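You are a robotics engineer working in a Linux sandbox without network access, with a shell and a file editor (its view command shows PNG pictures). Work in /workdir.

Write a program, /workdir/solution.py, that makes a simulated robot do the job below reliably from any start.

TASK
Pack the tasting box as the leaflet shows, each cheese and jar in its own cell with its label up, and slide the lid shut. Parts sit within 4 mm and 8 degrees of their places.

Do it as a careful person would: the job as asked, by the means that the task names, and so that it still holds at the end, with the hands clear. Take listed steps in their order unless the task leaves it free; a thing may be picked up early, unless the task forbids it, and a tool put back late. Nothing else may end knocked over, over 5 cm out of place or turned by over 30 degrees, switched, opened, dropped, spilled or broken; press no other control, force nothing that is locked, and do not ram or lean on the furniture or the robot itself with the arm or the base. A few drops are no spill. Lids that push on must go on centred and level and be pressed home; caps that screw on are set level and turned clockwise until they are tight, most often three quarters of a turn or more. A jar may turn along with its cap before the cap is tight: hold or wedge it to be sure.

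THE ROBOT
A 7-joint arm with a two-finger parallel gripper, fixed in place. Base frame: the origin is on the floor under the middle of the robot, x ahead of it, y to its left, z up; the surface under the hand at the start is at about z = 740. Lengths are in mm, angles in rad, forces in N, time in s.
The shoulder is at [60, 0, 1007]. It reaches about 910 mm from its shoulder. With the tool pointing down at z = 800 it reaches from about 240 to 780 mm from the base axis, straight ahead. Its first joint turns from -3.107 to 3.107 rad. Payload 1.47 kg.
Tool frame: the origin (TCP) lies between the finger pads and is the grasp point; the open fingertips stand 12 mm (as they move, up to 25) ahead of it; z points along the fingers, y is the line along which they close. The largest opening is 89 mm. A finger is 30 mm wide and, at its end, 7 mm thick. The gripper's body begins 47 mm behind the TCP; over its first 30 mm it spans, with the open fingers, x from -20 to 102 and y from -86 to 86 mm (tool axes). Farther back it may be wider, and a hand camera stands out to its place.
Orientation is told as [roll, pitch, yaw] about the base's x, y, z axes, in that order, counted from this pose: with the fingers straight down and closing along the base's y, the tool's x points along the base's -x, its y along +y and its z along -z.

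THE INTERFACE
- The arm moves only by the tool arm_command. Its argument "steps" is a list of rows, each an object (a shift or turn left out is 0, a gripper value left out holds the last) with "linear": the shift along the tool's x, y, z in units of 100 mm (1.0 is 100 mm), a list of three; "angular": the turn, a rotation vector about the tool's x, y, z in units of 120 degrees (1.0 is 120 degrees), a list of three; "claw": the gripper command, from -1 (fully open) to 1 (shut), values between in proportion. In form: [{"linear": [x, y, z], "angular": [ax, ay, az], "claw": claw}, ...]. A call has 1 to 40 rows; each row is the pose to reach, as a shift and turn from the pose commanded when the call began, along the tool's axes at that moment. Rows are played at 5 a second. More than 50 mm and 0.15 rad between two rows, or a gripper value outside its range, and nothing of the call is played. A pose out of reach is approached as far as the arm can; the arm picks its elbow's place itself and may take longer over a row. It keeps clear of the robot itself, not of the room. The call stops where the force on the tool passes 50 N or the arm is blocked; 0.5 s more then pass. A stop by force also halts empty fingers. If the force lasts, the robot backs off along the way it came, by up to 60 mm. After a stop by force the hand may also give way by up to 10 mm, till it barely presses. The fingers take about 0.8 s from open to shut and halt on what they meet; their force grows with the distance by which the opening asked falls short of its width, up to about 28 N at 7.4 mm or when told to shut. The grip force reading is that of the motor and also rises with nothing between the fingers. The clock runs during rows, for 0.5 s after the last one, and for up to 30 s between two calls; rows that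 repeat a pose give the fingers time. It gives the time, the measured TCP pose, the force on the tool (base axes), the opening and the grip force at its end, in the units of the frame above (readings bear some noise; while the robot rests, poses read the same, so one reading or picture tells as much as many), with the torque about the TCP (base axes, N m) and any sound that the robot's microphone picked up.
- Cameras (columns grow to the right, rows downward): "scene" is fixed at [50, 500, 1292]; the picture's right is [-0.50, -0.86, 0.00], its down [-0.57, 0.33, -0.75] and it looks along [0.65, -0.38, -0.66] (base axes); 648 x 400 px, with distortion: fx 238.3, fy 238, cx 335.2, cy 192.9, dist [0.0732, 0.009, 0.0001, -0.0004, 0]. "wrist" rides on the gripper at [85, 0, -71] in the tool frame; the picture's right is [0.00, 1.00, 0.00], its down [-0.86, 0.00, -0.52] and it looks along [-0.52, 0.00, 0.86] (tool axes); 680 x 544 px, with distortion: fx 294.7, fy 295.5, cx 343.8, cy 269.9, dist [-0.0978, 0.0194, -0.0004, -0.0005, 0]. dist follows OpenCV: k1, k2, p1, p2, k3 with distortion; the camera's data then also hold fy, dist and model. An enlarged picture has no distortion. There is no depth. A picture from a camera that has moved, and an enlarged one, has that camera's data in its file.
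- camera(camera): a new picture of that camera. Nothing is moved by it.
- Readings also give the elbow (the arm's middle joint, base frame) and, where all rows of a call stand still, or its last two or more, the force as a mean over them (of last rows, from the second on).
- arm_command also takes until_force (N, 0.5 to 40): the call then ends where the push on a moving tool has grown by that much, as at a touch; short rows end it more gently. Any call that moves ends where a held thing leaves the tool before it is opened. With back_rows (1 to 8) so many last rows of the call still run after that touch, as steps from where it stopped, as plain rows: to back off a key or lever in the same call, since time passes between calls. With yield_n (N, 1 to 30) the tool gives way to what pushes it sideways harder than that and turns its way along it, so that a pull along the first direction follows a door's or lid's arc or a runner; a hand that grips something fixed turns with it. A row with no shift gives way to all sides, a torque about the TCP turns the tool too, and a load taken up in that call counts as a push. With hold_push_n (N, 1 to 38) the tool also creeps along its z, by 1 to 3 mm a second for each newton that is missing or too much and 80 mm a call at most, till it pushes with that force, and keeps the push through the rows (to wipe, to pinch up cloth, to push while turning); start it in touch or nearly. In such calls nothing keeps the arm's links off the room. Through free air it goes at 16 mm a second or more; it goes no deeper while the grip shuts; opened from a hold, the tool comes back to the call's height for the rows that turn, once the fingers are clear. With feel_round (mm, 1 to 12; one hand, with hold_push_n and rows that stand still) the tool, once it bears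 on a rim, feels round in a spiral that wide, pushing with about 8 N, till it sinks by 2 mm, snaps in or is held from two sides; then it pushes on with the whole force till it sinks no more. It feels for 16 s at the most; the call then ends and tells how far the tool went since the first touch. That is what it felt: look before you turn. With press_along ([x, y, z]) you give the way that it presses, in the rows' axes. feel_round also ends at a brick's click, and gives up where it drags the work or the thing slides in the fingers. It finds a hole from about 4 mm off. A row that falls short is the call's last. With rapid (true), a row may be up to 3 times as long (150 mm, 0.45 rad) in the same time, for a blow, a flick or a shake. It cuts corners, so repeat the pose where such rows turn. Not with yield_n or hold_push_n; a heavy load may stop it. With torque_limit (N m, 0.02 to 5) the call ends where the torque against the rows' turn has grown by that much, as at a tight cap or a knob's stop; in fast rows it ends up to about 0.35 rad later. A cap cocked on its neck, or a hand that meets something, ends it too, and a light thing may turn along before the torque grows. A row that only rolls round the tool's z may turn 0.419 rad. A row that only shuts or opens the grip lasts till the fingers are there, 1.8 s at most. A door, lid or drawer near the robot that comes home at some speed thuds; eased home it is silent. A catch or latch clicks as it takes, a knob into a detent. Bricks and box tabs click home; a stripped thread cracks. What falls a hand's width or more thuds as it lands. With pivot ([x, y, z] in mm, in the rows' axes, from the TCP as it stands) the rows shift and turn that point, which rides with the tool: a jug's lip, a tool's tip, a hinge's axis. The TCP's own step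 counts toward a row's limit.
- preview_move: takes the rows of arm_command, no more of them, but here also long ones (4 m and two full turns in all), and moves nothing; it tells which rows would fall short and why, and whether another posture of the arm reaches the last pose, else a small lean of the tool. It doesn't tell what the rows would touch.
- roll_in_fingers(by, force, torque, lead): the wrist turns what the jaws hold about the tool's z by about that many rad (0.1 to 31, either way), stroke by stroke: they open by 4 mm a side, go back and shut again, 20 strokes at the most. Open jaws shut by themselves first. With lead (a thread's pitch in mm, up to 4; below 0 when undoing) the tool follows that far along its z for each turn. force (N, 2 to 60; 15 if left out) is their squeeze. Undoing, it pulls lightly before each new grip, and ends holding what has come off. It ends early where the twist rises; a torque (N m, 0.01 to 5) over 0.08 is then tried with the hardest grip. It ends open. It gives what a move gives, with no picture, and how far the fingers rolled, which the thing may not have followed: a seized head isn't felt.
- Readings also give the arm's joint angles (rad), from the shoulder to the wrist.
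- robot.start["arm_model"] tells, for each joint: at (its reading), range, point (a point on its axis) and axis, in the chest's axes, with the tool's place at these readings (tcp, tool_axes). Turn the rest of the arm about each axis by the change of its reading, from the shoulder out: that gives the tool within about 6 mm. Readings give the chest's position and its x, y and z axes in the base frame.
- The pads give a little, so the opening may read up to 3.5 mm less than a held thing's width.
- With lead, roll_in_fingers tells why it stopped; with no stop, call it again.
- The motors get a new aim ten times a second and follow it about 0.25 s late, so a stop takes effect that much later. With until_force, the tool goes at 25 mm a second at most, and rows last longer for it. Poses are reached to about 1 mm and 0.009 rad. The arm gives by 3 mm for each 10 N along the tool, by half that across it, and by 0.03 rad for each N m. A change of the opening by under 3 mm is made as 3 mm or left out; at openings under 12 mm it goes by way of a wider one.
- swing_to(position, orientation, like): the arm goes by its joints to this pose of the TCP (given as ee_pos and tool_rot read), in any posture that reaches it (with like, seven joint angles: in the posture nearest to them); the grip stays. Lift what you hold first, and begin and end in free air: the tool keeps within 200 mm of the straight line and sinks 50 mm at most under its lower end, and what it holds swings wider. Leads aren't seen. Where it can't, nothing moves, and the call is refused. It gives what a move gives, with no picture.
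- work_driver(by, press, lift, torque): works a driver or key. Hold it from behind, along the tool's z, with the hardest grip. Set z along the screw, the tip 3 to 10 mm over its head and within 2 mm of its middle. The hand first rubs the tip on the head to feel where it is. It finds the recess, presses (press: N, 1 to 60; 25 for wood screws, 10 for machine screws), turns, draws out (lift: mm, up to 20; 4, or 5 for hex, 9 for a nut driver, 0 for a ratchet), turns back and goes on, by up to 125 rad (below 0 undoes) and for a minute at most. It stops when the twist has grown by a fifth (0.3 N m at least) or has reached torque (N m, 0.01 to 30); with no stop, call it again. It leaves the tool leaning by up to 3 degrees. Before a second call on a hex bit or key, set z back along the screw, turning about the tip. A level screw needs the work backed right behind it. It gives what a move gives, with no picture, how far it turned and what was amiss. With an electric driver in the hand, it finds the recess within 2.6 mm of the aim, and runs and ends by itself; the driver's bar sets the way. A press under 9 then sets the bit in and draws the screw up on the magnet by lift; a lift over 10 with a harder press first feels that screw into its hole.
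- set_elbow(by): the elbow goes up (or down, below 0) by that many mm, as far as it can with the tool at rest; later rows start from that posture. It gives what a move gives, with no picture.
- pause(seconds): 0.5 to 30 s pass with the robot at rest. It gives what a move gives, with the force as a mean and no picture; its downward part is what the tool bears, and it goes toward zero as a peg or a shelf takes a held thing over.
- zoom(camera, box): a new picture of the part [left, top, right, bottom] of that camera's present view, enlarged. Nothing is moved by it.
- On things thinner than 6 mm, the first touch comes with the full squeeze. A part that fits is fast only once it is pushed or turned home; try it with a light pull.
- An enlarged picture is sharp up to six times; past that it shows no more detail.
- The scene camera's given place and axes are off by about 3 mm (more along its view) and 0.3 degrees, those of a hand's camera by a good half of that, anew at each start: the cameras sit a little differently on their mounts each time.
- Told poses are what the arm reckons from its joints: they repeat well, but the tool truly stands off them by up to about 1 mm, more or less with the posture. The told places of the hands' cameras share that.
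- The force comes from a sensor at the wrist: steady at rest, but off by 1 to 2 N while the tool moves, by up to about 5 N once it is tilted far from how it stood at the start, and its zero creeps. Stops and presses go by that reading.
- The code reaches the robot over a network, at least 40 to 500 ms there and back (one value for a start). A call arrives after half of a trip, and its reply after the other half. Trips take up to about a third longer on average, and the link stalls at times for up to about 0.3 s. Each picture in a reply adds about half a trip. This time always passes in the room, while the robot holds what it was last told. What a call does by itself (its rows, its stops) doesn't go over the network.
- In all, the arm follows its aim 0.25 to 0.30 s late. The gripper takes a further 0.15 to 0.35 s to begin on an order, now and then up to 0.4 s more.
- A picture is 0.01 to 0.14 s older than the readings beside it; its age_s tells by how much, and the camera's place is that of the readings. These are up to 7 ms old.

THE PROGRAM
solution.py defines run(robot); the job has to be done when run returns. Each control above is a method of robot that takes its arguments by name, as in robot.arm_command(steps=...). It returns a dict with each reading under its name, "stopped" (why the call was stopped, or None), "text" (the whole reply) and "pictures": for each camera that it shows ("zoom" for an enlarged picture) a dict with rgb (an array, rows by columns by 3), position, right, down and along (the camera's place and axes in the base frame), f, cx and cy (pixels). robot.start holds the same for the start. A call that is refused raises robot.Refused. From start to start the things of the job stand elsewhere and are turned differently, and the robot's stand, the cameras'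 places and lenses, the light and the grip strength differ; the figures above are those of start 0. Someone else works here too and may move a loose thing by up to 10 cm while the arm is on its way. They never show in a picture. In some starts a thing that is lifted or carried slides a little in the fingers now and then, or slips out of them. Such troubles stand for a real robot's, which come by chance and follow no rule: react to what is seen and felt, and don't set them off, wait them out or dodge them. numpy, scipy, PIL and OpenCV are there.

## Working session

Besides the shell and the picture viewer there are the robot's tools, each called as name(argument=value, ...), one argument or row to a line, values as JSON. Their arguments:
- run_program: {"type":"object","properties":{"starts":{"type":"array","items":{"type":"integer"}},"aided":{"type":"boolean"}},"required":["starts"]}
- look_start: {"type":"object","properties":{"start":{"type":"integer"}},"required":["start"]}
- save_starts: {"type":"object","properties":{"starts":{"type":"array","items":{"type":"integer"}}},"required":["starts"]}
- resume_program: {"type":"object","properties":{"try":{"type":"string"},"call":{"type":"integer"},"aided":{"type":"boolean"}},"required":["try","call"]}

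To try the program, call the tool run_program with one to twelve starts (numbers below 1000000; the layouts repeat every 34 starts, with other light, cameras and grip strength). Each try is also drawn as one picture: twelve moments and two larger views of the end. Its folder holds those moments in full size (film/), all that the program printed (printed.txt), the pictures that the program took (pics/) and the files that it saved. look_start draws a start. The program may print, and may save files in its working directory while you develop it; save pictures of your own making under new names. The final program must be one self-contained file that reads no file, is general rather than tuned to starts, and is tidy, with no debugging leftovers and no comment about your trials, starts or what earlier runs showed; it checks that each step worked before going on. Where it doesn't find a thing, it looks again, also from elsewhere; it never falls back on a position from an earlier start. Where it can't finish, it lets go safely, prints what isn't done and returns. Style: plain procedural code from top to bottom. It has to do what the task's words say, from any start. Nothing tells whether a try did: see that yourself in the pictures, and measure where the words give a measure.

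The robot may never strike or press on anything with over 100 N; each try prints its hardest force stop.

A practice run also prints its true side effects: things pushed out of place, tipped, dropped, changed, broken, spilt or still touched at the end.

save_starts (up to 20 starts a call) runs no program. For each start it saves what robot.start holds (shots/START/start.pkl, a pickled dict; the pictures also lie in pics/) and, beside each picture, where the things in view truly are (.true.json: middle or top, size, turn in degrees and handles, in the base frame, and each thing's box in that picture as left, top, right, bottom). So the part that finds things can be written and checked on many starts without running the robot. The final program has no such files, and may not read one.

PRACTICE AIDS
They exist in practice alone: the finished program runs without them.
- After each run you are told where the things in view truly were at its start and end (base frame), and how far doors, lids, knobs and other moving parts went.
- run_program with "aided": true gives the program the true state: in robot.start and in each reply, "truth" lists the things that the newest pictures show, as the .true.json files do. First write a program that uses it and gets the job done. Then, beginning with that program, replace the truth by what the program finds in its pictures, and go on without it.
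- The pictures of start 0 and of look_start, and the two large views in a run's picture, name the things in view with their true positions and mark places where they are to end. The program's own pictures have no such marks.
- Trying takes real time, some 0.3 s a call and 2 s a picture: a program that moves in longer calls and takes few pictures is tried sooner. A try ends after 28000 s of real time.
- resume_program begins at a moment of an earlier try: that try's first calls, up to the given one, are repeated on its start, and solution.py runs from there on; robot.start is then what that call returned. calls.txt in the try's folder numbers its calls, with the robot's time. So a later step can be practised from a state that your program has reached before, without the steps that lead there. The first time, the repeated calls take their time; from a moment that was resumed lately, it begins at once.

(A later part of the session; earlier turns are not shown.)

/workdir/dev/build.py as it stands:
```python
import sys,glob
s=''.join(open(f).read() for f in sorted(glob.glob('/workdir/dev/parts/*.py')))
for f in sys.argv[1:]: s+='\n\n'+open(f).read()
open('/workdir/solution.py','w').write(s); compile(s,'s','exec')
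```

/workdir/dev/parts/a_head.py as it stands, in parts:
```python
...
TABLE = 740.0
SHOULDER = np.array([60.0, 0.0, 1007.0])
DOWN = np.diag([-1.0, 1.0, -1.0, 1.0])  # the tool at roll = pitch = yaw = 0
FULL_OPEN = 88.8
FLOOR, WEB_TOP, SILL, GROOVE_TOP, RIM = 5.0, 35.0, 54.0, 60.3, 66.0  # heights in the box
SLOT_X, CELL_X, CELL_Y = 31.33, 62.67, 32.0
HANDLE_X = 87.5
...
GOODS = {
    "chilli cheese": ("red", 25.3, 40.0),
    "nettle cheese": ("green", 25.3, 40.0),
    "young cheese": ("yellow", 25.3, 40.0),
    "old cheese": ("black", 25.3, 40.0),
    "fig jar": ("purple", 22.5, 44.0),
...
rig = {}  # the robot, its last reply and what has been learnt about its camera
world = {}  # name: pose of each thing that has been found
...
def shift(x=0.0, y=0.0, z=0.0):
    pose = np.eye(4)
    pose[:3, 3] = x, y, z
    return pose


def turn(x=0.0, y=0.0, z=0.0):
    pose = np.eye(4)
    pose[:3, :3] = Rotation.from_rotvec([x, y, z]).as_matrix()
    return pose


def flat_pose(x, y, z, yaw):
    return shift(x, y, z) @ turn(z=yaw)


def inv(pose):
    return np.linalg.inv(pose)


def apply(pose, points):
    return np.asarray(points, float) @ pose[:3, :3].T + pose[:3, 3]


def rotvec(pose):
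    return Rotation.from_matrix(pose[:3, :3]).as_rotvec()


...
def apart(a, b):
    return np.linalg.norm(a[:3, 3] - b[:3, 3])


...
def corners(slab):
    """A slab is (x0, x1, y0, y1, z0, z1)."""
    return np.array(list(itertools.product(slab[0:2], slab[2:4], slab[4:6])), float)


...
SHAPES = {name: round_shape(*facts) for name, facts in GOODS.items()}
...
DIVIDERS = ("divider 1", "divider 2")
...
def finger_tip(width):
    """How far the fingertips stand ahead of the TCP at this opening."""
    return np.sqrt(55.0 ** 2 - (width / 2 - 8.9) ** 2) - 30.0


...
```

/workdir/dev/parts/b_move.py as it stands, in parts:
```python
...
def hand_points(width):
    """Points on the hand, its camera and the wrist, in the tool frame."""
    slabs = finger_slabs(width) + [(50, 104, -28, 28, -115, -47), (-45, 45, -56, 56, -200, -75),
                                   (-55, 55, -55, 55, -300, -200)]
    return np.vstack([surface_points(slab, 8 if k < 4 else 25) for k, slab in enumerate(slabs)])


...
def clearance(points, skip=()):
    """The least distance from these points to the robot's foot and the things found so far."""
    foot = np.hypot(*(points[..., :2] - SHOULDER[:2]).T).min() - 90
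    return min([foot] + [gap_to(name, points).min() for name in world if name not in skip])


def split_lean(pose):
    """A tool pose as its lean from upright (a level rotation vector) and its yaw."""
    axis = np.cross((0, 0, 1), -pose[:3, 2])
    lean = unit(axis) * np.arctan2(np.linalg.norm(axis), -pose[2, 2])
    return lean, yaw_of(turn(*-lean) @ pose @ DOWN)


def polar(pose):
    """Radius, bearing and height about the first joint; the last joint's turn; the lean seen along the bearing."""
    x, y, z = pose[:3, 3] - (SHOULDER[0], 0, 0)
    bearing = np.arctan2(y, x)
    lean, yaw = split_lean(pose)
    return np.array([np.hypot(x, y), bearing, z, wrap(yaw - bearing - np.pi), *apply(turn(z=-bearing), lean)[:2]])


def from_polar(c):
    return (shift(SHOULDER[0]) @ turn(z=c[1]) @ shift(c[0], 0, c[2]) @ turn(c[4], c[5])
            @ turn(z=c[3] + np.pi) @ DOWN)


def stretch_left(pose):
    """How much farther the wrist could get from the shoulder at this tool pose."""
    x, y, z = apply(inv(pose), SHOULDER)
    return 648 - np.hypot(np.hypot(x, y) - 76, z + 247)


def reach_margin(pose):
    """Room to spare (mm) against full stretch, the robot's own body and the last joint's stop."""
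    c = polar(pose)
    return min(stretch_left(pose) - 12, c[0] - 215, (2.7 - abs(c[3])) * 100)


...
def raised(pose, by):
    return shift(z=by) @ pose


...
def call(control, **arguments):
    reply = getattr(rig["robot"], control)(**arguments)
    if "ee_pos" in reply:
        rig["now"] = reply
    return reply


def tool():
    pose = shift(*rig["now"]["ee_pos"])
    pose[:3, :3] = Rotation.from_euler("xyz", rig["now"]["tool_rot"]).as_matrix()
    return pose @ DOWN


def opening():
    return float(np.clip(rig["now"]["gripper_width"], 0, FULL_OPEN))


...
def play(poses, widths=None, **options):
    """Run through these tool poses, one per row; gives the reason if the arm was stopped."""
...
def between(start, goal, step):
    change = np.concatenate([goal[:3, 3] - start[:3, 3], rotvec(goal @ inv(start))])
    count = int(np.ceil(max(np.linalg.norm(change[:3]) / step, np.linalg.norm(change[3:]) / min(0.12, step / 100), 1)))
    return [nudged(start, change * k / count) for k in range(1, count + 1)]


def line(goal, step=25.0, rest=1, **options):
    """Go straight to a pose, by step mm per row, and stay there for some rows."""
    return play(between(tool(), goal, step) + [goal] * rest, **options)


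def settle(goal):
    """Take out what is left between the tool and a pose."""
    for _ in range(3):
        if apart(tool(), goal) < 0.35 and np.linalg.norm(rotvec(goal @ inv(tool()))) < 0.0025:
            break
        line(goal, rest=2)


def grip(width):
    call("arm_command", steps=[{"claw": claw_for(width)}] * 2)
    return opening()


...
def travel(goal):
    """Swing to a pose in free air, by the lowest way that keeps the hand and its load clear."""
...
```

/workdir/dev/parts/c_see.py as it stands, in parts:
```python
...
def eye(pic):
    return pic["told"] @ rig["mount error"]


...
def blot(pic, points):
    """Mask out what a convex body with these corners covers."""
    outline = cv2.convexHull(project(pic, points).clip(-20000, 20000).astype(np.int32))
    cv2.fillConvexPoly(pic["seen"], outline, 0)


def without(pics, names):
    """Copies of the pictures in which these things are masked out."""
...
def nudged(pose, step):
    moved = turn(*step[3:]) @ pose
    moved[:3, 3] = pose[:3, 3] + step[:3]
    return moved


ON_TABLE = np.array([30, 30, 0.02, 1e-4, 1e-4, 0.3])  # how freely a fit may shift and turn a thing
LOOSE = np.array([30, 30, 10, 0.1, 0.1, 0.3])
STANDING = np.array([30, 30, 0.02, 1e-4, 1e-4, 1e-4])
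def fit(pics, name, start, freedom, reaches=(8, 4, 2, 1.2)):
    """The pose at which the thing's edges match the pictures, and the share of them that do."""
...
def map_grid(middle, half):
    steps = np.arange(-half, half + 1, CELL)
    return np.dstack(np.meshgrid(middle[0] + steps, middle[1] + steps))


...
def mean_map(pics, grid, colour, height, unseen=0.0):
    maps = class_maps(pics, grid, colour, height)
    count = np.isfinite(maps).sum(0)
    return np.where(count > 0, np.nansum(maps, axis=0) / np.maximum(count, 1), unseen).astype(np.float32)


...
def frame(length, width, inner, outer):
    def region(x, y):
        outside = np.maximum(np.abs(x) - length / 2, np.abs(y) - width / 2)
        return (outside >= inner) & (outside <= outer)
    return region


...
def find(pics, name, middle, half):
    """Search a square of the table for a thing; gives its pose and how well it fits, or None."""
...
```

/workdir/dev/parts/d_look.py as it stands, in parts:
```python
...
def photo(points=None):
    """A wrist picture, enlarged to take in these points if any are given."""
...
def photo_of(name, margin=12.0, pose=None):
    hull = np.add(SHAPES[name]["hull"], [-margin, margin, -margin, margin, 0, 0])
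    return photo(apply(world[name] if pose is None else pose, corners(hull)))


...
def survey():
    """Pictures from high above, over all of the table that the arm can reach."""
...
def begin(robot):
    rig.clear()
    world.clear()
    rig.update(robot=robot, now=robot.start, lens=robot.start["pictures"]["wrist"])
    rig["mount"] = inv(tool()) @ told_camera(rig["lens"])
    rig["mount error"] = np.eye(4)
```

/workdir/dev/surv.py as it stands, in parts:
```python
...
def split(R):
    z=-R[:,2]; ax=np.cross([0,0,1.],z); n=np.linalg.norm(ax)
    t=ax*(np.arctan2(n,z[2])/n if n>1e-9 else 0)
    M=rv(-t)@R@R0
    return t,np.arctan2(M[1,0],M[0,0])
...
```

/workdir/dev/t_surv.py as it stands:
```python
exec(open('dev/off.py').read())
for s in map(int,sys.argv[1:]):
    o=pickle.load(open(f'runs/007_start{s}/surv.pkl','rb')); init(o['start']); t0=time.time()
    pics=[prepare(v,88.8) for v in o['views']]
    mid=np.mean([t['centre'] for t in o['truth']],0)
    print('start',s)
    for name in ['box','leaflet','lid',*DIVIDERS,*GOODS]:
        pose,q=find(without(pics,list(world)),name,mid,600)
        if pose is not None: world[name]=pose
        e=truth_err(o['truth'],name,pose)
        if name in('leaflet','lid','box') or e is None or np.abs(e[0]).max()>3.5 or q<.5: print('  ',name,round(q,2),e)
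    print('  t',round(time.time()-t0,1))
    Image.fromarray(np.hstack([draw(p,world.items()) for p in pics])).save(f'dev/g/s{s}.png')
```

run_program(
  starts=[20],
)

```text
start 20: the program ran to its end; ended at 123 s after 55 calls; force stops 0; side effects: none; picture: runs/008_start20/film.png
truly, at the start (base frame, mm): open tasting box middle [587.0, 115.0, 773.0], turned -2.0 degrees; cross divider middle [492.0, 326.0, 761.0], turned -66.0 degrees; cross divider middle [516.0, 271.0, 761.0], turned -66.0 degrees; baby chilli cheese middle [460.0, 561.0, 760.0], turned -82.0 degrees; mini fig jam jar middle [659.0, 296.0, 762.0], turned -118.0 degrees; baby nettle cheese middle [647.0, 564.0, 760.0], turned 13.0 degrees; baby young cheese middle [375.0, 19.0, 760.0], turned 158.0 degrees; mini mustard jar middle [405.0, 628.0, 762.0], turned 91.0 degrees; baby old cheese middle [395.0, 154.0, 760.0], turned 135.0 degrees; sliding box lid middle [502.0, -159.0, 763.0], turned -154.0 degrees; lid rest middle [487.0, -130.0, 747.0], turned -119.0 degrees
truly, at the end (base frame, mm): open tasting box middle [555.0, 111.0, 773.0], turned 88.0 degrees; cross divider middle [492.0, 326.0, 761.0], turned -66.0 degrees; cross divider middle [516.0, 271.0, 761.0], turned -66.0 degrees; baby chilli cheese middle [460.0, 561.0, 760.0], turned -82.0 degrees; mini fig jam jar middle [659.0, 296.0, 762.0], turned -118.0 degrees; baby nettle cheese middle [647.0, 564.0, 760.0], turned 13.0 degrees; baby young cheese middle [375.0, 19.0, 760.0], turned 158.0 degrees; mini mustard jar middle [405.0, 628.0, 762.0], turned 91.0 degrees; baby old cheese middle [395.0, 154.0, 760.0], turned 135.0 degrees; sliding box lid middle [502.0, -159.0, 763.0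], turned -154.0 degrees; divider block middle [504.0, 299.0, 748.0], turned -66.0 degrees; lid rest middle [487.0, -130.0, 747.0], turned -119.0 degrees; leaflet middle [845.0, 217.0, 873.0], turned -87.0 degrees
[0.5, -0.1, -0.3] [0.02, 0.08, 0.0] w 0.0 22.4 None []
stopped in row 11: the force on the tool changed by as much as was asked; the commanded pose now lies on the row's line, as far along as the tool got
touch 94.8 [584.4, 146.6, 769.2] [0.0, 0.0, 1.536] F [0.3, -0.3, -0.2] [0.04, 0.05, 0.0] w 0.0 22.8 stopped in row 11: the force on the tool changed by as much as was asked; the commanded pose now lies on the row's line, as far along as the tool got []
clock: 94.8
ee_pos: [584.4, 146.6, 769.2]
tool_rot: [0.0, 0.0, 1.536]
wrist_force: [0.3, -0.3, -0.2]
wrist_torque: [0.04, 0.05, 0.0]
gripper_width: 0.0
finger_force: 22.8
joint angles: [0.826, 0.628, -0.602, 1.913, 0.506, 0.756, 1.541]
elbow: [222.1, 132.2, 1219.2]
joints allow a turn about the tool's z of: [1.745, -5.585]
chest position: [-0.2, 0.2, 1006.9]
chest axes: [[1.0, 0.0, 0.0], [0.0, 1.0, 0.0], [0.0, 0.0, 1.0]]
stopped in row 11: the force on the tool changed by as much as was asked; the commanded pose now lies on the row's line, as far along as the tool got
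 95.9 [584.5, 146.6, 769.2] [0.0, 0.0, 1.538] F [0.4, -0.2, -0.2] [0.04, 0.07, 0.0] w 0.0 22.3 None []
at web 107.0 [583.9, 113.9, 780.5] [-0.002, 0.0, 3.098] F [-0.1, 0.1, -0.3] [-0.02, -0.01, 0.01] w 24.8 0.1 None []
gripped 108.7 [583.9, 113.8, 780.6] [0.0, 0.0, 3.098] F [-0.5, 0.2, -0.2] [-0.04, -0.15, 0.01] w 4.0 26.3 None []
lifted 110.7 [583.2, 113.9, 834.7] [0.0, 0.0, 3.098] F [-0.3, 0.1, -2.8] [-0.01, -0.05, 0.0] w 4.0 26.4 None []
clock: 110.7
ee_pos: [583.2, 113.9, 834.7]
tool_rot: [0.0, 0.0, 3.098]
wrist_force: [-0.3, 0.1, -2.8]
wrist_torque: [-0.01, -0.05, 0.0]
gripper_width: 4.0
finger_force: 26.4
joint angles: [0.613, 0.414, -0.433, 1.943, 0.23, 0.833, 0.099]
elbow: [205.1, 74.9, 1256.1]
joints allow a turn about the tool's z of: [3.491, -4.014]
chest position: [-0.2, 0.2, 1006.9]
chest axes: [[1.0, 0.0, 0.0], [0.0, 1.0, 0.0], [0.0, 0.0, 1.0]]
turned 115.6 [554.5, 107.7, 835.3] [0.004, -0.002, -1.613] F [-0.2, -0.1, -2.9] [0.02, -0.03, 0.0] w 4.0 26.1 None []
 117.4 [554.2, 108.2, 789.6] [0.002, -0.002, -1.614] F [0.0, -0.2, -3.1] [0.03, 0.0, 0.01] w 4.0 25.8 None []
down 119.6 [554.1, 108.2, 780.7] [0.002, 0.0, -1.614] F [0.1, -0.3, -2.3] [0.08, 0.0, 0.01] w 4.0 26.2 stopped in row 8: the force on the tool changed by as much as was asked; the commanded pose now lies on the row's line, as far along as the tool got []
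 122.7 [554.5, 107.2, 880.7] [0.002, -0.002, -1.614] F [-0.4, -0.2, -0.4] [0.03, -0.06, 0.01] w 24.8 0.1 None []
```

```bash
cd /workdir; head -c 4500 runs/008_start20/printed.txt | cut -c1-200
```

```text
box 0.6242088607594937 [584.2 114.6 740.1] -2.2
leaflet 0.6970414201183432 [748.4 211.9 740. ] -87.1
lid 0.8252080856123662 [ 498.6 -157.5  758.7] -153.7
divider 1 0.43506493506493504 [490.6 324.9 746. ] 113.8
divider 2 0.4090909090909091 [513.5 270.4 746. ] 114.3
chilli cheese 0.6993006993006993 [455.6 561.7 740. ] -0.0
nettle cheese 0.8119266055045872 [643.3 564.2 740. ] -0.0
young cheese 0.8585858585858586 [371.7  19.9 740. ] -0.0
old cheese 0.6268656716417911 [391.6 153.3 740. ] 0.0
fig jar 0.62 [654.8 296.  740. ] 0.0
mustard jar 0.7411764705882353 [401.  628.1 740. ] 0.0
0 clear 171.55341315952455 None
arr 51.5 [584.1, 115.0, 989.7] [-0.002, 0.002, -2.923] F [0.2, 0.2, -0.4] [-0.03, 0.04, 0.01] w 88.8 0.0 None []
view 52.7 [584.1, 114.8, 989.9] [-0.002, 0.002, -2.923] F [0.2, 0.2, -0.4] [-0.02, 0.03, 0.01] w 88.8 0.1 None []
[582.85 113.99 740.13] -2.4 0.7813267813267813 free [584.63 114.21 742.54] [-0.07  0.2  -2.42] 0.9754299754299754
1.3 clear 171.55351396062952 None
arr 57.1 [582.8, 115.2, 989.5] [0.0, 0.002, -1.629] F [0.1, 0.1, -0.2] [0.0, 0.01, 0.01] w 88.8 0.1 None []
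view 58.4 [582.9, 115.1, 989.4] [0.0, 0.002, -1.629] F [0.1, 0.0, -0.3] [0.0, 0.01, 0.0] w 88.8 0.2 None []
[584.63 113.25 740.16] -2.36 0.7811860940695297 free [585.42 113.59 742.42] [ 0.02  0.04 -2.38] 0.9795501022494888
2.4 clear 151.55351877564237 None
arr 61.5 [584.0, 113.1, 969.9] [-0.004, 0.0, -0.525] F [0.1, -0.1, -0.2] [0.02, 0.02, 0.0] w 88.8 0.0 None []
view 62.7 [584.1, 113.1, 970.0] [-0.004, 0.0, -0.525] F [0.1, -0.1, 0.0] [0.03, 0.02, 0.01] w 88.8 0.1 None []
[585.87 113.52 740.2 ] -2.43 0.8157248157248157 free [585.84 113.99 742.61] [ 0.11  0.1  -2.4 ] 0.9778869778869779
-1.3 clear 171.55368928605276 None
arr 70.8 [586.0, 113.7, 989.7] [0.003, 0.002, 2.058] F [0.2, 0.2, -0.4] [-0.03, 0.03, 0.01] w 88.8 0.1 None []
view 72.0 [586.0, 113.7, 989.7] [0.003, 0.002, 2.058] F [0.1, 0.1, -0.5] [0.0, 0.02, 0.0] w 88.8 0.0 None []
[583.88 115.38 740.24] -2.43 0.7157464212678937 free [584.99 115.17 742.48] [ 0.15  0.23 -2.4 ] 0.9161554192229039
-2.4 clear 151.55342341223547 None
arr 75.2 [584.1, 115.4, 969.6] [-0.002, 0.004, 0.96] F [0.0, -0.3, -0.5] [0.05, -0.01, 0.01] w 88.8 0.1 None []
view 76.4 [584.1, 115.4, 969.8] [-0.004, 0.004, 0.96] F [-0.1, 0.0, -0.5] [0.01, -0.01, 0.01] w 88.8 0.0 None []
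[585.72 115.11 740.27] -2.43 0.7914110429447853 free [586.01 114.87 742.48] [ 0.05  0.08 -2.42] 0.9754601226993865
0 clear 225.1550456679199 None
arr 82.5 [586.0, 115.4, 1069.8] [0.004, -0.002, -2.934] F [0.0, -0.3, -0.4] [0.05, 0.0, 0.0] w 88.8 0.1 None []
view 83.7 [586.0, 115.4, 1069.7] [0.004, -0.002, -2.934] F [0.1, -0.2, -0.4] [0.03, 0.01, 0.0] w 88.8 0.1 None []
[583.38 114.27 740.29] -2.37 0.9137931034482759 free [584.46 114.35 742.44] [-0.07  0.19 -2.38] 0.9630541871921182
closed 90.3 [584.9, 145.7, 860.8] [0.0, 0.0, 1.529] F [0.0, -0.3, -0.4] [0.04, 0.0, 0.0] w 0.0 23.0 None []
 92.0 [584.4, 146.6, 785.2] [0.0, 0.0, 1.527] F [0.5, -0.1, -0.3] [0.02, 0.08, 0.0] w 0.0 22.4 None []
stopped in row 11: the force on the tool changed by as much as was asked; the commanded pose now lies on the row's line, as far along as the tool got
touch 94.8 [584.4, 146.6, 769.2] [0.0, 0.0, 1.536] F [0.3, -0.3, -0.2] [0.04, 0.05, 0.0] w 0.0 22.8 stopped in row 11: the force on the tool changed by as much as was asked; the commanded pose now lie
clock: 94.8
ee_pos: [584.4, 146.6, 769.2]
tool_rot: [0.0, 0.0, 1.536]
wrist_force: [0.3, -0.3, -0.2]
wrist_torque: [0.04, 0.05, 0.0]
gripper_width: 0.0
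finger_force: 22.8
joint angles: [0.826, 0.628, -0.602, 1.913, 0.506, 0.756, 1.541]
elbow: [222.1, 132.2, 1219.2]
joints allow a turn about the tool's z of: [1.745, -5.585]
chest position: [-0.2, 0.2, 1006.9]
chest axes: [[1.0, 0.0, 0.0], [0.0, 1.0, 0.0], [0.0, 0.0, 1.0]]
stopped in row 11: the force on the tool changed by as much as was asked; the commanded pose now lies on the row's line, as far along as the tool got
 95.9 [584.5, 146.6, 769.2] [0.0, 0.0, 1.538] F [0.4, -0.2, -0.2] [0.04, 0.07, 0.0] w 0.0 22.3 None []
at web 107.0 [583.9, 113.9, 780.5] [-0.002, 0.0, 3.098] F [-0.1, 0.1, -0.3] [-0.02, -0.01, 0.01] w 24.8 0.1 None []
gripped 108.7 [583.9, 113.8, 780.6] [0.0, 0.0, 3.098] F [-0.5, 0.2, -0.2] [-0.04, -0.15, 0.01] w 4.0 26.3 None []
lifted 110.7 [583.2, 113.9, 834.7] [0.0, 0.0, 3.098] F [-0.3, 0.1, -2.8] [-0.01, -0.05, 0.0] w 4.0 26.4 None []
clock: 110.7
ee_pos: [583.2, 113.9, 834.7]
tool_rot: [0.0
```

```bash
cd /workdir; cat >> dev/parts/d_look.py <<'E'


def freedom_of(name):
    if name in GOODS:
        return STANDING
    return LOOSE if name == "lid" else ON_TABLE


def others(name):
    """The things that may hide this one or be taken for it."""
    packed = rig["packed"] if name == "box" else ()
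    return [other for other in world if other not in (name, rig.get("held"), *packed)]


def search(name):
    """Look for a thing all over the table."""
    for _ in range(2):
        pics = survey()
        rig["survey"] = pics
        pose, quality = find(without(pics, others(name)), name, table_middle(pics), 750)
        if quality > 0.28:
            world[name] = pose
            return
    raise RuntimeError(f"the {name} is nowhere to be seen")


def table_middle(pics):
    grid = map_grid(SHOULDER, 900)[::8, ::8]
    return grid[mean_map(pics, grid, "table", 0) > 0.5].mean(0)


def spot(name, earlier=()):
    """Measure a thing from where the hand is; if it is gone, find it again. Gives the pictures that show it."""
    pics = [*earlier, photo_of(name)]
    pose, quality = fit(pics, name, world[name], freedom_of(name))
    note(f"spot {name} q {quality:.2f} moved {apart(pose, world[name]):.1f}", pose)
    if quality > 0.5:
        world[name] = pose
        return pics
    pose, quality = find(without([photo()], others(name)), name, world[name][:2, 3], 260)
    note(f"refind {name} q {quality:.2f}", pose)
    if quality > 0.4:
        world[name] = pose
    else:
        search(name)
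    return None


def view_poses(name, height):
    """Upright poses straight above a thing that the arm can take, the last joint's turn rising."""
    radius, bearing = polar(world[name] @ DOWN)[:2]
    poses = [from_polar([np.clip(radius, 280, 600), bearing, TABLE + height, twist, 0, 0])
             for twist in np.linspace(-2.4, 2.4, 13)]
    return [pose for pose in poses if clearance(apply(pose, hand_points(FULL_OPEN))) > 25]


def calibrate():
    """Learn how the wrist camera really sits on its mount by looking at the box from several sides."""
    for _ in range(4):
        poses = view_poses("box", 250) or view_poses("box", 330)
        poses = [poses[k] for k in np.unique(np.linspace(0, len(poses) - 1, 4).round().astype(int))]
        if polar(tool())[3] > 0:
            poses.reverse()
        sightings = []
        for pose in poses:
            travel(pose)
            call("pause", seconds=0.5)
            before, pics = world["box"], spot("box")
            if not pics or (sightings and apart(before, world["box"]) > 6):
                break
            if not sightings:
                both_ways = [fit(pics, "box", world["box"] @ turn(z=flip), LOOSE, (4, 2, 1.2)) for flip in (0, np.pi)]
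                note(f"ends {both_ways[0][1]:.2f} {both_ways[1][1]:.2f}")
                if both_ways[1][1] > both_ways[0][1]:
                    world["box"] = world["box"] @ turn(z=np.pi)
            free, _ = fit(pics, "box", world["box"], LOOSE, (4, 2, 1.2))
            sightings.append((pics[0]["told"], apply(inv(eye(pics[0])) @ free, corners(SHAPES["box"]["hull"]))))
        else:
            break
    else:
        raise RuntimeError("the box can't be measured")

    def errors(x):
        mount, box = nudged(np.eye(4), x[:6]), nudged(world["box"], x[6:])
        target = apply(box, corners(SHAPES["box"]["hull"]))
        misses = [(apply(told @ mount, seen) - target).ravel() for told, seen in sightings]
        return np.concatenate([*misses, x / [1.5, 1.5, 1.5, 0.002, 0.002, 0.002, 9, 9, 0.2, 0.002, 0.002, 0.1]])

    world["box"][2, 3] = TABLE
    result = least_squares(errors, np.zeros(12), x_scale=[1, 1, 1, 0.01, 0.01, 0.01] * 2)
    note(f"calibrated {result.x.round(4).tolist()} rms {np.std(result.fun[:-12]):.2f}")
    rig["mount error"] = nudged(np.eye(4), result.x[:6])
    world["box"] = nudged(world["box"], result.x[6:] * (1, 1, 0, 0, 0, 1))
E
sed -i 's/rig.update(robot=robot, now=robot.start, lens=robot.start\["pictures"\]\["wrist"\])/rig.update(robot=robot, now=robot.start, lens=robot.start["pictures"]["wrist"], held=None, packed=[])/' dev/parts/d_look.py
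cat > dev/parts/e_take.py <<'E'


# ---------------------------------------------------------------- taking hold and letting go

def grip_facts(name):
    """Width of the part that is gripped, the opening to come down with, and the fingertips' height on the thing."""
    if name in GOODS:
        _, radius, height = GOODS[name]
        return 2 * radius, 2 * radius + 16, height - 13
    return {"box": (4, 24, 13), "lid": (14, 30, 7)}.get(name, (4, 22, 16))


def grasps(name):
    """Ways to hold a thing: tool poses in its own frame, each with its lean about the closing line."""
    width, _, level = grip_facts(name)
    if name in GOODS:
        seats = [turn(z=yaw) for yaw in np.arange(0, 2 * np.pi, np.pi / 12)]
    elif name == "lid":
        seats = [shift(HANDLE_X) @ turn(z=yaw) for yaw in (np.pi / 2, -np.pi / 2)]
    elif name == "box":
        seats = [turn(z=yaw) for yaw in (0, np.pi)]
    else:
        seats = [turn(z=yaw) @ shift(22) for yaw in (np.pi / 2, -np.pi / 2)]
    for lean in np.arange(0, 0.9, 0.1):
        tip = level + 16 * np.sin(lean) * (0.3 if name in GOODS else 1)
        for seat in seats:
            yield lean, seat @ shift(z=tip) @ turn(y=lean) @ DOWN @ shift(z=-finger_tip(width))


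def plan_grasp(name, suits=lambda hold: True):
    """The most upright grasp within reach that has room for the fingers, in the thing's frame."""
    points = hand_points(grip_facts(name)[1])
    best = (-np.inf, None)
    for lean, hold in grasps(name):
        pose = world[name] @ hold
        reach = min(reach_margin(pose), reach_margin(raised(pose, 70)))
        if reach < 0 or 3 * 12 - 100 * lean < best[0]:
            continue
        room = min(clearance(apply(raised(pose, lift), points), [name]) for lift in (0, 25, 50, 110))
        score = 3 * min(room, 12) - 100 * lean - 200 * (room < 2) - 60 * (not suits(hold)) - 2 * abs(polar(pose)[3])
        if score > best[0]:
            best = (score, hold)
    return best[1]


def above(pose, height):
    """A pose this much higher, drawn in towards the robot if it is out of reach."""
    c = polar(raised(pose, height))
    while stretch_left(from_polar(c)) < 14:
        c[0] -= 5
    return from_polar(c)


def take(name, suits=lambda hold: True):
    """Look at a thing, grip it and lift it; tries again if it has moved or the grip misses."""
    width, wide, _ = grip_facts(name)
    for _ in range(8):
        hold = plan_grasp(name, suits)
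        if hold is None:
            raise RuntimeError(f"the {name} is out of reach")
        planned, pics = world[name], []
        note(f"take {name} polar {polar(planned @ hold).round(2)}")
        if opening() < 80:
            grip(FULL_OPEN)
        for height in {"box": (190,), "lid": (170, 70)}.get(name, (130, 55)):
            travel(above(world[name] @ hold, height))
            call("pause", seconds=0.5)
            pics = spot(name, pics if name == "lid" else ())
            if not pics or apart(planned, world[name]) > 15:
                break
        else:
            goal = world[name] @ hold
            near = raised(goal, 70 if name == "box" else 32)
            way = between(tool(), near, 25) + [near] * 3
            play(way, [wide] * len(way))
            settle(near)
            stopped = line(goal, 8, until_force=5)
            if not stopped:
                settle(goal)
                grip(0 if width < 20 else width - 6)
                note(f"gripped {name}")
                if width - 4 < opening() < width + 2.5 and opening() > 1.5:
                    rig.update({"held": name, "in hand": inv(tool()) @ world[name]})
                    line(raised(tool(), 12), 6, rest=0)
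                    line(above(tool(), 60), 18)
                    note("lifted")
                    if still_held():
                        return
                    rig["held"] = None
                grip(wide)
            note(f"missed {name} {stopped}")
            line(above(tool(), 70))
    raise RuntimeError(f"the {name} can't be gripped")


def still_held():
    width = grip_facts(rig["held"])[0]
    return opening() > max(width - 4.5, 1.5)


def measure_in_hand():
    """See how the held thing sits in the fingers; gives how far it has slid, or None if it can't be seen there."""
    name = rig["held"]
    if not still_held():
        return None
    expected = tool() @ rig["in hand"]
    pic = photo_of(name, 8, expected)
    freedom = {"lid": LOOSE * 0.3, "box": LOOSE * 0.3}.get(name, np.array([9, 9, 3, 0.01, 0.01, 1e-4]))
    if name in DIVIDERS:
        freedom = np.array([9, 9, 0.3, 0.003, 0.003, 0.1])
    pose, quality = fit([pic], name, pic["tool"] @ rig["in hand"], freedom, (6, 3, 1.5, 0.8))
    seen = inv(pic["tool"]) @ pose
    change = inv(rig["in hand"]) @ seen
    note(f"in hand {name} q {quality:.2f} shift {(seen[:3, 3] - rig['in hand'][:3, 3]).round(2)} turn {np.degrees(rotvec(change)).round(2)}")
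    if quality < 0.4:
        return None
    rig["in hand"] = seen
    return np.linalg.norm(change[:3, 3])


def tool_for(pose):
    """The tool pose that puts the held thing at this pose."""
    return pose @ inv(rig["in hand"])


def let_go(width, lift=70):
    name = rig["held"]
    world[name], rig["held"] = tool() @ rig["in hand"], None
    grip(width)
    line(raised(tool(), 30), 10, rest=0)
    line(above(tool(), lift - 30))


def check_box():
    """Measure the box from where the hand is, looking past what it holds; gives whether it is where it was."""
    pic = photo_of("box")
    if rig["held"]:
        blot(pic, apply(pic["tool"] @ rig["in hand"], corners(np.add(SHAPES[rig["held"]]["hull"], [-2, 2] * 3))))
    pics = without([pic], rig["packed"])
    pose, quality = fit(pics, "box", world["box"], ON_TABLE, (6, 3, 1.5, 1))
    moved = apart(pose, world["box"])
    note(f"box q {quality:.2f} moved {(inv(world['box']) @ pose)[:3, 3].round(2)} {np.degrees(rotvec(inv(world['box']) @ pose))[2]:.2f}")
    if quality > 0.5:
        move_box_to(pose)
    return quality > 0.5 and moved < 8


def move_box_to(pose):
    for name in rig["packed"]:
        world[name] = pose @ inv(world["box"]) @ world[name]
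    world["box"] = pose
E
cat > dev/x2.py <<'E'
import pickle
def note(t='',pose=None):
    r=rig['now']; print(f"[{r['clock']:.0f}]",t,'' if pose is None else (pose[:3,3].round(1),np.degrees(Rotation.from_matrix(pose[:3,:3]).as_euler('xyz')).round(2)),'|F',r['wrist_force'],r['wrist_torque'],'w',r['gripper_width'],r['finger_force'],(r['stopped'] or '')[:18],[l for l in r['text'].split('\n') if 'sound' in l or 'hear' in l] or '')
def rel(): 
    P=inv(world['box'])@tool()@rig['in hand']; return P
def best(poses): return max(poses,key=lambda P:min(reach_margin(tool_for(P)),60)+min(clearance(apply(tool_for(P),hand_points(opening())),[n for n in world if n!='leaflet']),40))
def run(robot):
    begin(robot)
    line(raised(tool(),1150-tool()[2,3]),40)
    pics=survey()
    for name in ['box','leaflet','lid',*DIVIDERS,*GOODS]:
        pose,q=find(without(pics,list(world)),name,table_middle(pics),750)
        if pose is not None: world[name]=pose
    calibrate()
    for name,x in zip(DIVIDERS,(SLOT_X,-SLOT_X)):
        take(name)
        seat=inv(world['box'])@best([world['box']@flat_pose(x,0,FLOOR,a) for a in (0,np.pi)])
        travel(tool_for(raised(world['box']@seat,130))); call('pause',seconds=.5); check_box(); measure_in_hand()
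        line(tool_for(raised(world['box']@seat,70)@turn(z=.2))); settle(tool_for(raised(world['box']@seat,70)@turn(z=.2)))
        line(tool_for(raised(world['box']@seat,40)@turn(z=.2)),6,until_force=4); note('in',rel())
        line(tool_for(raised(world['box']@seat,36)),5); settle(tool_for(raised(world['box']@seat,36))); note('straight',rel())
        line(tool_for(raised(world['box']@seat,-2)),3,until_force=10); note('down',rel())
        let_go(16); rig['packed'].append(name); check_box()
    plan={'nettle cheese':(1,1),'fig jar':(0,1),'chilli cheese':(-1,1),'old cheese':(1,-1),'mustard jar':(0,-1),'young cheese':(-1,-1)}
    for name,(i,j) in plan.items():
        take(name)
        cheese='cheese' in name
        base=shift(i*CELL_X,j*(CELL_Y-.5*cheese),FLOOR)@turn(x=j*0.1*cheese)
        own=split_lean(inv(rig['in hand']))[1]
        seat=inv(world['box'])@best([world['box']@base@turn(z=a-own+(0 if cheese else np.pi/2)) for a in (0,np.pi)])
        travel(tool_for(raised(world['box']@seat,110))); call('pause',seconds=.5); check_box(); measure_in_hand()
        G=tool_for(raised(world['box']@seat,64)); line(G); settle(G); note('over',rel())
        drop=7.5 if cheese else 0.5
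        line(tool_for(raised(world['box']@seat,drop)),5,until_force=5); note('down',rel())
        w=2*GOODS[name][1]+(3 if cheese else 5)
        let_go(w); rig['packed'].append(name); note('out'); check_box()
    take('lid'); measure_in_hand()
    B=world['box']
    travel(tool_for(B@shift(100+95.5+20,0,120))); call('pause',seconds=.5); measure_in_hand(); check_box(); B=world['box']
    pickle.dump({'rig':{k:v for k,v in rig.items() if k not in('robot','survey')},'world':world},open('state.pkl','wb'))
    def nose(x,y,z,yaw,roll): return tool_for(world['box']@shift(x,y,z)@turn(z=yaw)@turn(x=roll)@shift(95.5))
    G=nose(99.3,-5,RIM+6,.087,.008); line(G); settle(G); note('nose',rel()@shift(-95.5)); measure_in_hand()
    for z in (60,56,55,54,53,52):
        G=nose(99.3,-5,z,.087,.008); line(G,4,rest=3); note(f'z {z}',rel()@shift(-95.5))
    for x,y,a,r in ((99.3,-.5,.087,.008),(96,-.5,.087,.008),(92,-.5,.087,.008),(88,-.5,.06,.004),(82,0,.02,0),(70,0,0,0)):
        line(nose(x,y,52.5,a,r),2,rest=2); note(f'x {x}',rel()@shift(-95.5))
    for x in (40,0,-40,-80,-88,-92,-94):
        line(nose(x,0,54.5,0,0),5,rest=2,until_force=8); note(f'x {x}',rel()@shift(-95.5))
    let_go(28,150); photo()
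E
python3 dev/build.py dev/x2.py
```

```text
(no output)
```

run_program(
  starts=[29],
)

```text
start 29: the program ran to its end; ended at 556 s after 359 calls; force stops 0; side effects: none; picture: runs/009_start29/film.png
truly, at the start (base frame, mm): open tasting box middle [470.0, 145.0, 773.0], turned -79.0 degrees; cross divider middle [531.0, 422.0, 761.0], turned -97.0 degrees; cross divider middle [524.0, 363.0, 761.0], turned -97.0 degrees; baby chilli cheese middle [399.0, 457.0, 760.0], turned 82.0 degrees; mini fig jam jar middle [531.0, 536.0, 762.0], turned 56.0 degrees; baby nettle cheese middle [288.0, 412.0, 760.0], turned -34.0 degrees; baby young cheese middle [297.0, 181.0, 760.0], turned 104.0 degrees; mini mustard jar middle [423.0, 544.0, 762.0], turned -111.0 degrees; baby old cheese middle [353.0, 316.0, 760.0], turned -1.0 degrees; sliding box lid middle [422.0, -107.0, 758.0], turned -16.0 degrees
truly, at the end (base frame, mm): open tasting box middle [442.0, 336.0, 773.0], turned -83.0 degrees; cross divider middle [446.0, 305.0, 760.0], turned -83.0 degrees; cross divider middle [438.0, 367.0, 760.0], turned -76.0 degrees; baby chilli cheese middle [467.0, 402.0, 765.0], turned 120.0 degrees; mini fig jam jar middle [477.0, 341.0, 767.0], turned 17.0 degrees; baby nettle cheese middle [230.0, 481.0, 764.0], turned -128.0 degrees; baby young cheese middle [404.0, 387.0, 765.0], turned 171.0 degrees; mini mustard jar middle [410.0, 333.0, 767.0], turned -163.0 degrees; baby old cheese middle [420.0, 270.0, 765.0], turned 51.0 degrees; sliding box lid middle [472.0, 141.0, 749.0], turned -84.0 degrees; leaflet middle [750.0, 77.0, 873.0], turned -93.0 degrees; lid rest middle [386.0, -212.0, 747.0], turned -83.0 degrees
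5 shift [ 1.79  1.17 -1.44] turn [-0.36  0.68  1.11]  |F [-0.9, 0.0, -0.3] [-0.04, -0.15, 0.01] w 16.0 27.6  
[516] z 60 (array([98.7, -6.7, 60.5]), array([0.27, 0.28, 5.35])) |F [-1.8, -0.6, -0.4] [-0.07, -0.18, 0.11] w 16.0 28.3  
[518] z 56 (array([99.9, -3.3, 56.2]), array([ 0.44, -0.12,  4.52])) |F [-0.3, -1.5, 0.0] [-0.03, -0.2, -0.12] w 16.0 28.0  
[519] z 55 (array([99.1, -7.6, 54.1]), array([ 0.43, -0.24,  5.54])) |F [-1.1, -0.2, -0.5] [-0.02, -0.18, 0.02] w 16.0 27.9  
[521] z 54 (array([98.7, -4.4, 54.6]), array([0.44, 0.33, 4.95])) |F [-1.0, -0.1, -0.4] [-0.04, -0.17, 0.01] w 16.0 27.6  
[522] z 53 (array([99.9, -4.9, 52.2]), array([ 0.43, -0.35,  4.91])) |F [-1.1, 0.0, -0.3] [-0.05, -0.18, 0.01] w 16.0 27.5  
[524] z 52 (array([99.5, -4.9, 52.5]), array([0.44, 0.28, 4.95])) |F [-0.9, -0.1, -0.3] [-0.03, -0.16, 0.01] w 16.0 28.1  
[526] x 99.3 (array([98.8, -0.1, 53.3]), array([0.44, 0.28, 4.95])) |F [-0.9, -0.2, -0.4] [-0.03, -0.15, 0.01] w 16.0 28.0  
[527] x 96 (array([97. ,  0.2, 51.5]), array([ 0.84, -0.24,  4.63])) |F [-0.6, -1.7, -0.4] [-0.05, -0.2, -0.13] w 16.0 27.6  
[529] x 92 (array([91.3, -0.8, 52.3]), array([ 0.03, -0.23,  5.14])) |F [-0.8, -0.4, -0.4] [-0.01, -0.16, -0.01] w 16.0 28.4  
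[531] x 88 (array([88.3, -1.3, 52.7]), array([0.15, 0.11, 3.56])) |F [-0.5, -1.8, -0.4] [-0.05, -0.16, -0.1] w 16.0 28.1  
[533] x 82 (array([82.2, -0.6, 51.8]), array([ 0.03, -0.12,  1.43])) |F [-0.7, -1.5, -0.2] [-0.01, -0.17, 0.05] w 16.0 27.9  
[535] x 70 (array([69.8, -0.1, 53.3]), array([0.04, 0.05, 0.18])) |F [-0.5, -1.4, 0.0] [0.02, -0.14, 0.03] w 16.0 27.7  
[538] x 40 (array([39.7,  1.7, 54.7]), array([ 0.04,  0.22, -0.44])) |F [-0.9, -0.5, -0.4] [-0.02, -0.15, 0.04] w 16.0 28.0  
[540] x 0 (array([ 0.4,  0.2, 54.1]), array([ 0.04, -0.06, -0.17])) |F [-0.4, -2.5, -0.3] [-0.02, -0.2, -0.02] w 16.0 27.8  
[543] x -40 (array([-39.8,  -0.8,  54.7]), array([ 0.04, -0.06,  0.23])) |F [-0.1, -1.4, -0.2] [-0.01, -0.15, -0.04] w 16.0 28.0  
[546] x -80 (array([-80.2,  -1.1,  53.9]), array([ 0.04, -0.06,  0.23])) |F [-1.2, -2.8, 0.5] [0.07, -0.16, 0.06] w 16.0 27.7  
[548] x -88 (array([-88.2,   0.5,  54.5]), array([ 0.03, -0.12, -0.06])) |F [-1.0, -0.6, -0.6] [-0.04, -0.14, 0.08] w 16.0 27.7  
[549] x -92 (array([-92.3,   0.4,  54.3]), array([ 0.03, -0.12, -0.18])) |F [-1.0, -1.3, 0.0] [0.0, -0.19, 0.04] w 16.0 27.7  
[550] x -94 (array([-93. ,   0.5,  54.8]), array([-0.08,  0.28, -0.16])) |F [-0.8, -2.2, -1.0] [-0.25, -0.15, 0.03] w 16.0 28.0
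```

```bash
cd /workdir; ls; ls dev dev/parts runs; wc -l dev/parts/*.py dev/x2.py
```

```text
dev
pics
runs
shots
solution.py
start0
dev:
build.py
colstat.py
g
lib0.py
m.png
m2.png
meas.py
mont.py
off.py
ortho.py
parts
scenes0.png
scenes12.png
scenes24.png
surv.py
t_surv.py
tab.py
x1.py
x2.py

dev/parts:
a_head.py
b_move.py
c_see.py
d_look.py
e_take.py

runs:
002_start1
004_start0
005_start14
006_start6
007_start0
007_start1
007_start10
007_start11
007_start2
007_start3
007_start4
007_start5
007_start6
007_start7
007_start8
007_start9
008_start20
009_start29
  184 dev/parts/a_head.py
  178 dev/parts/b_move.py
  341 dev/parts/c_see.py
  148 dev/parts/d_look.py
  151 dev/parts/e_take.py
   49 dev/x2.py
 1051 total
```

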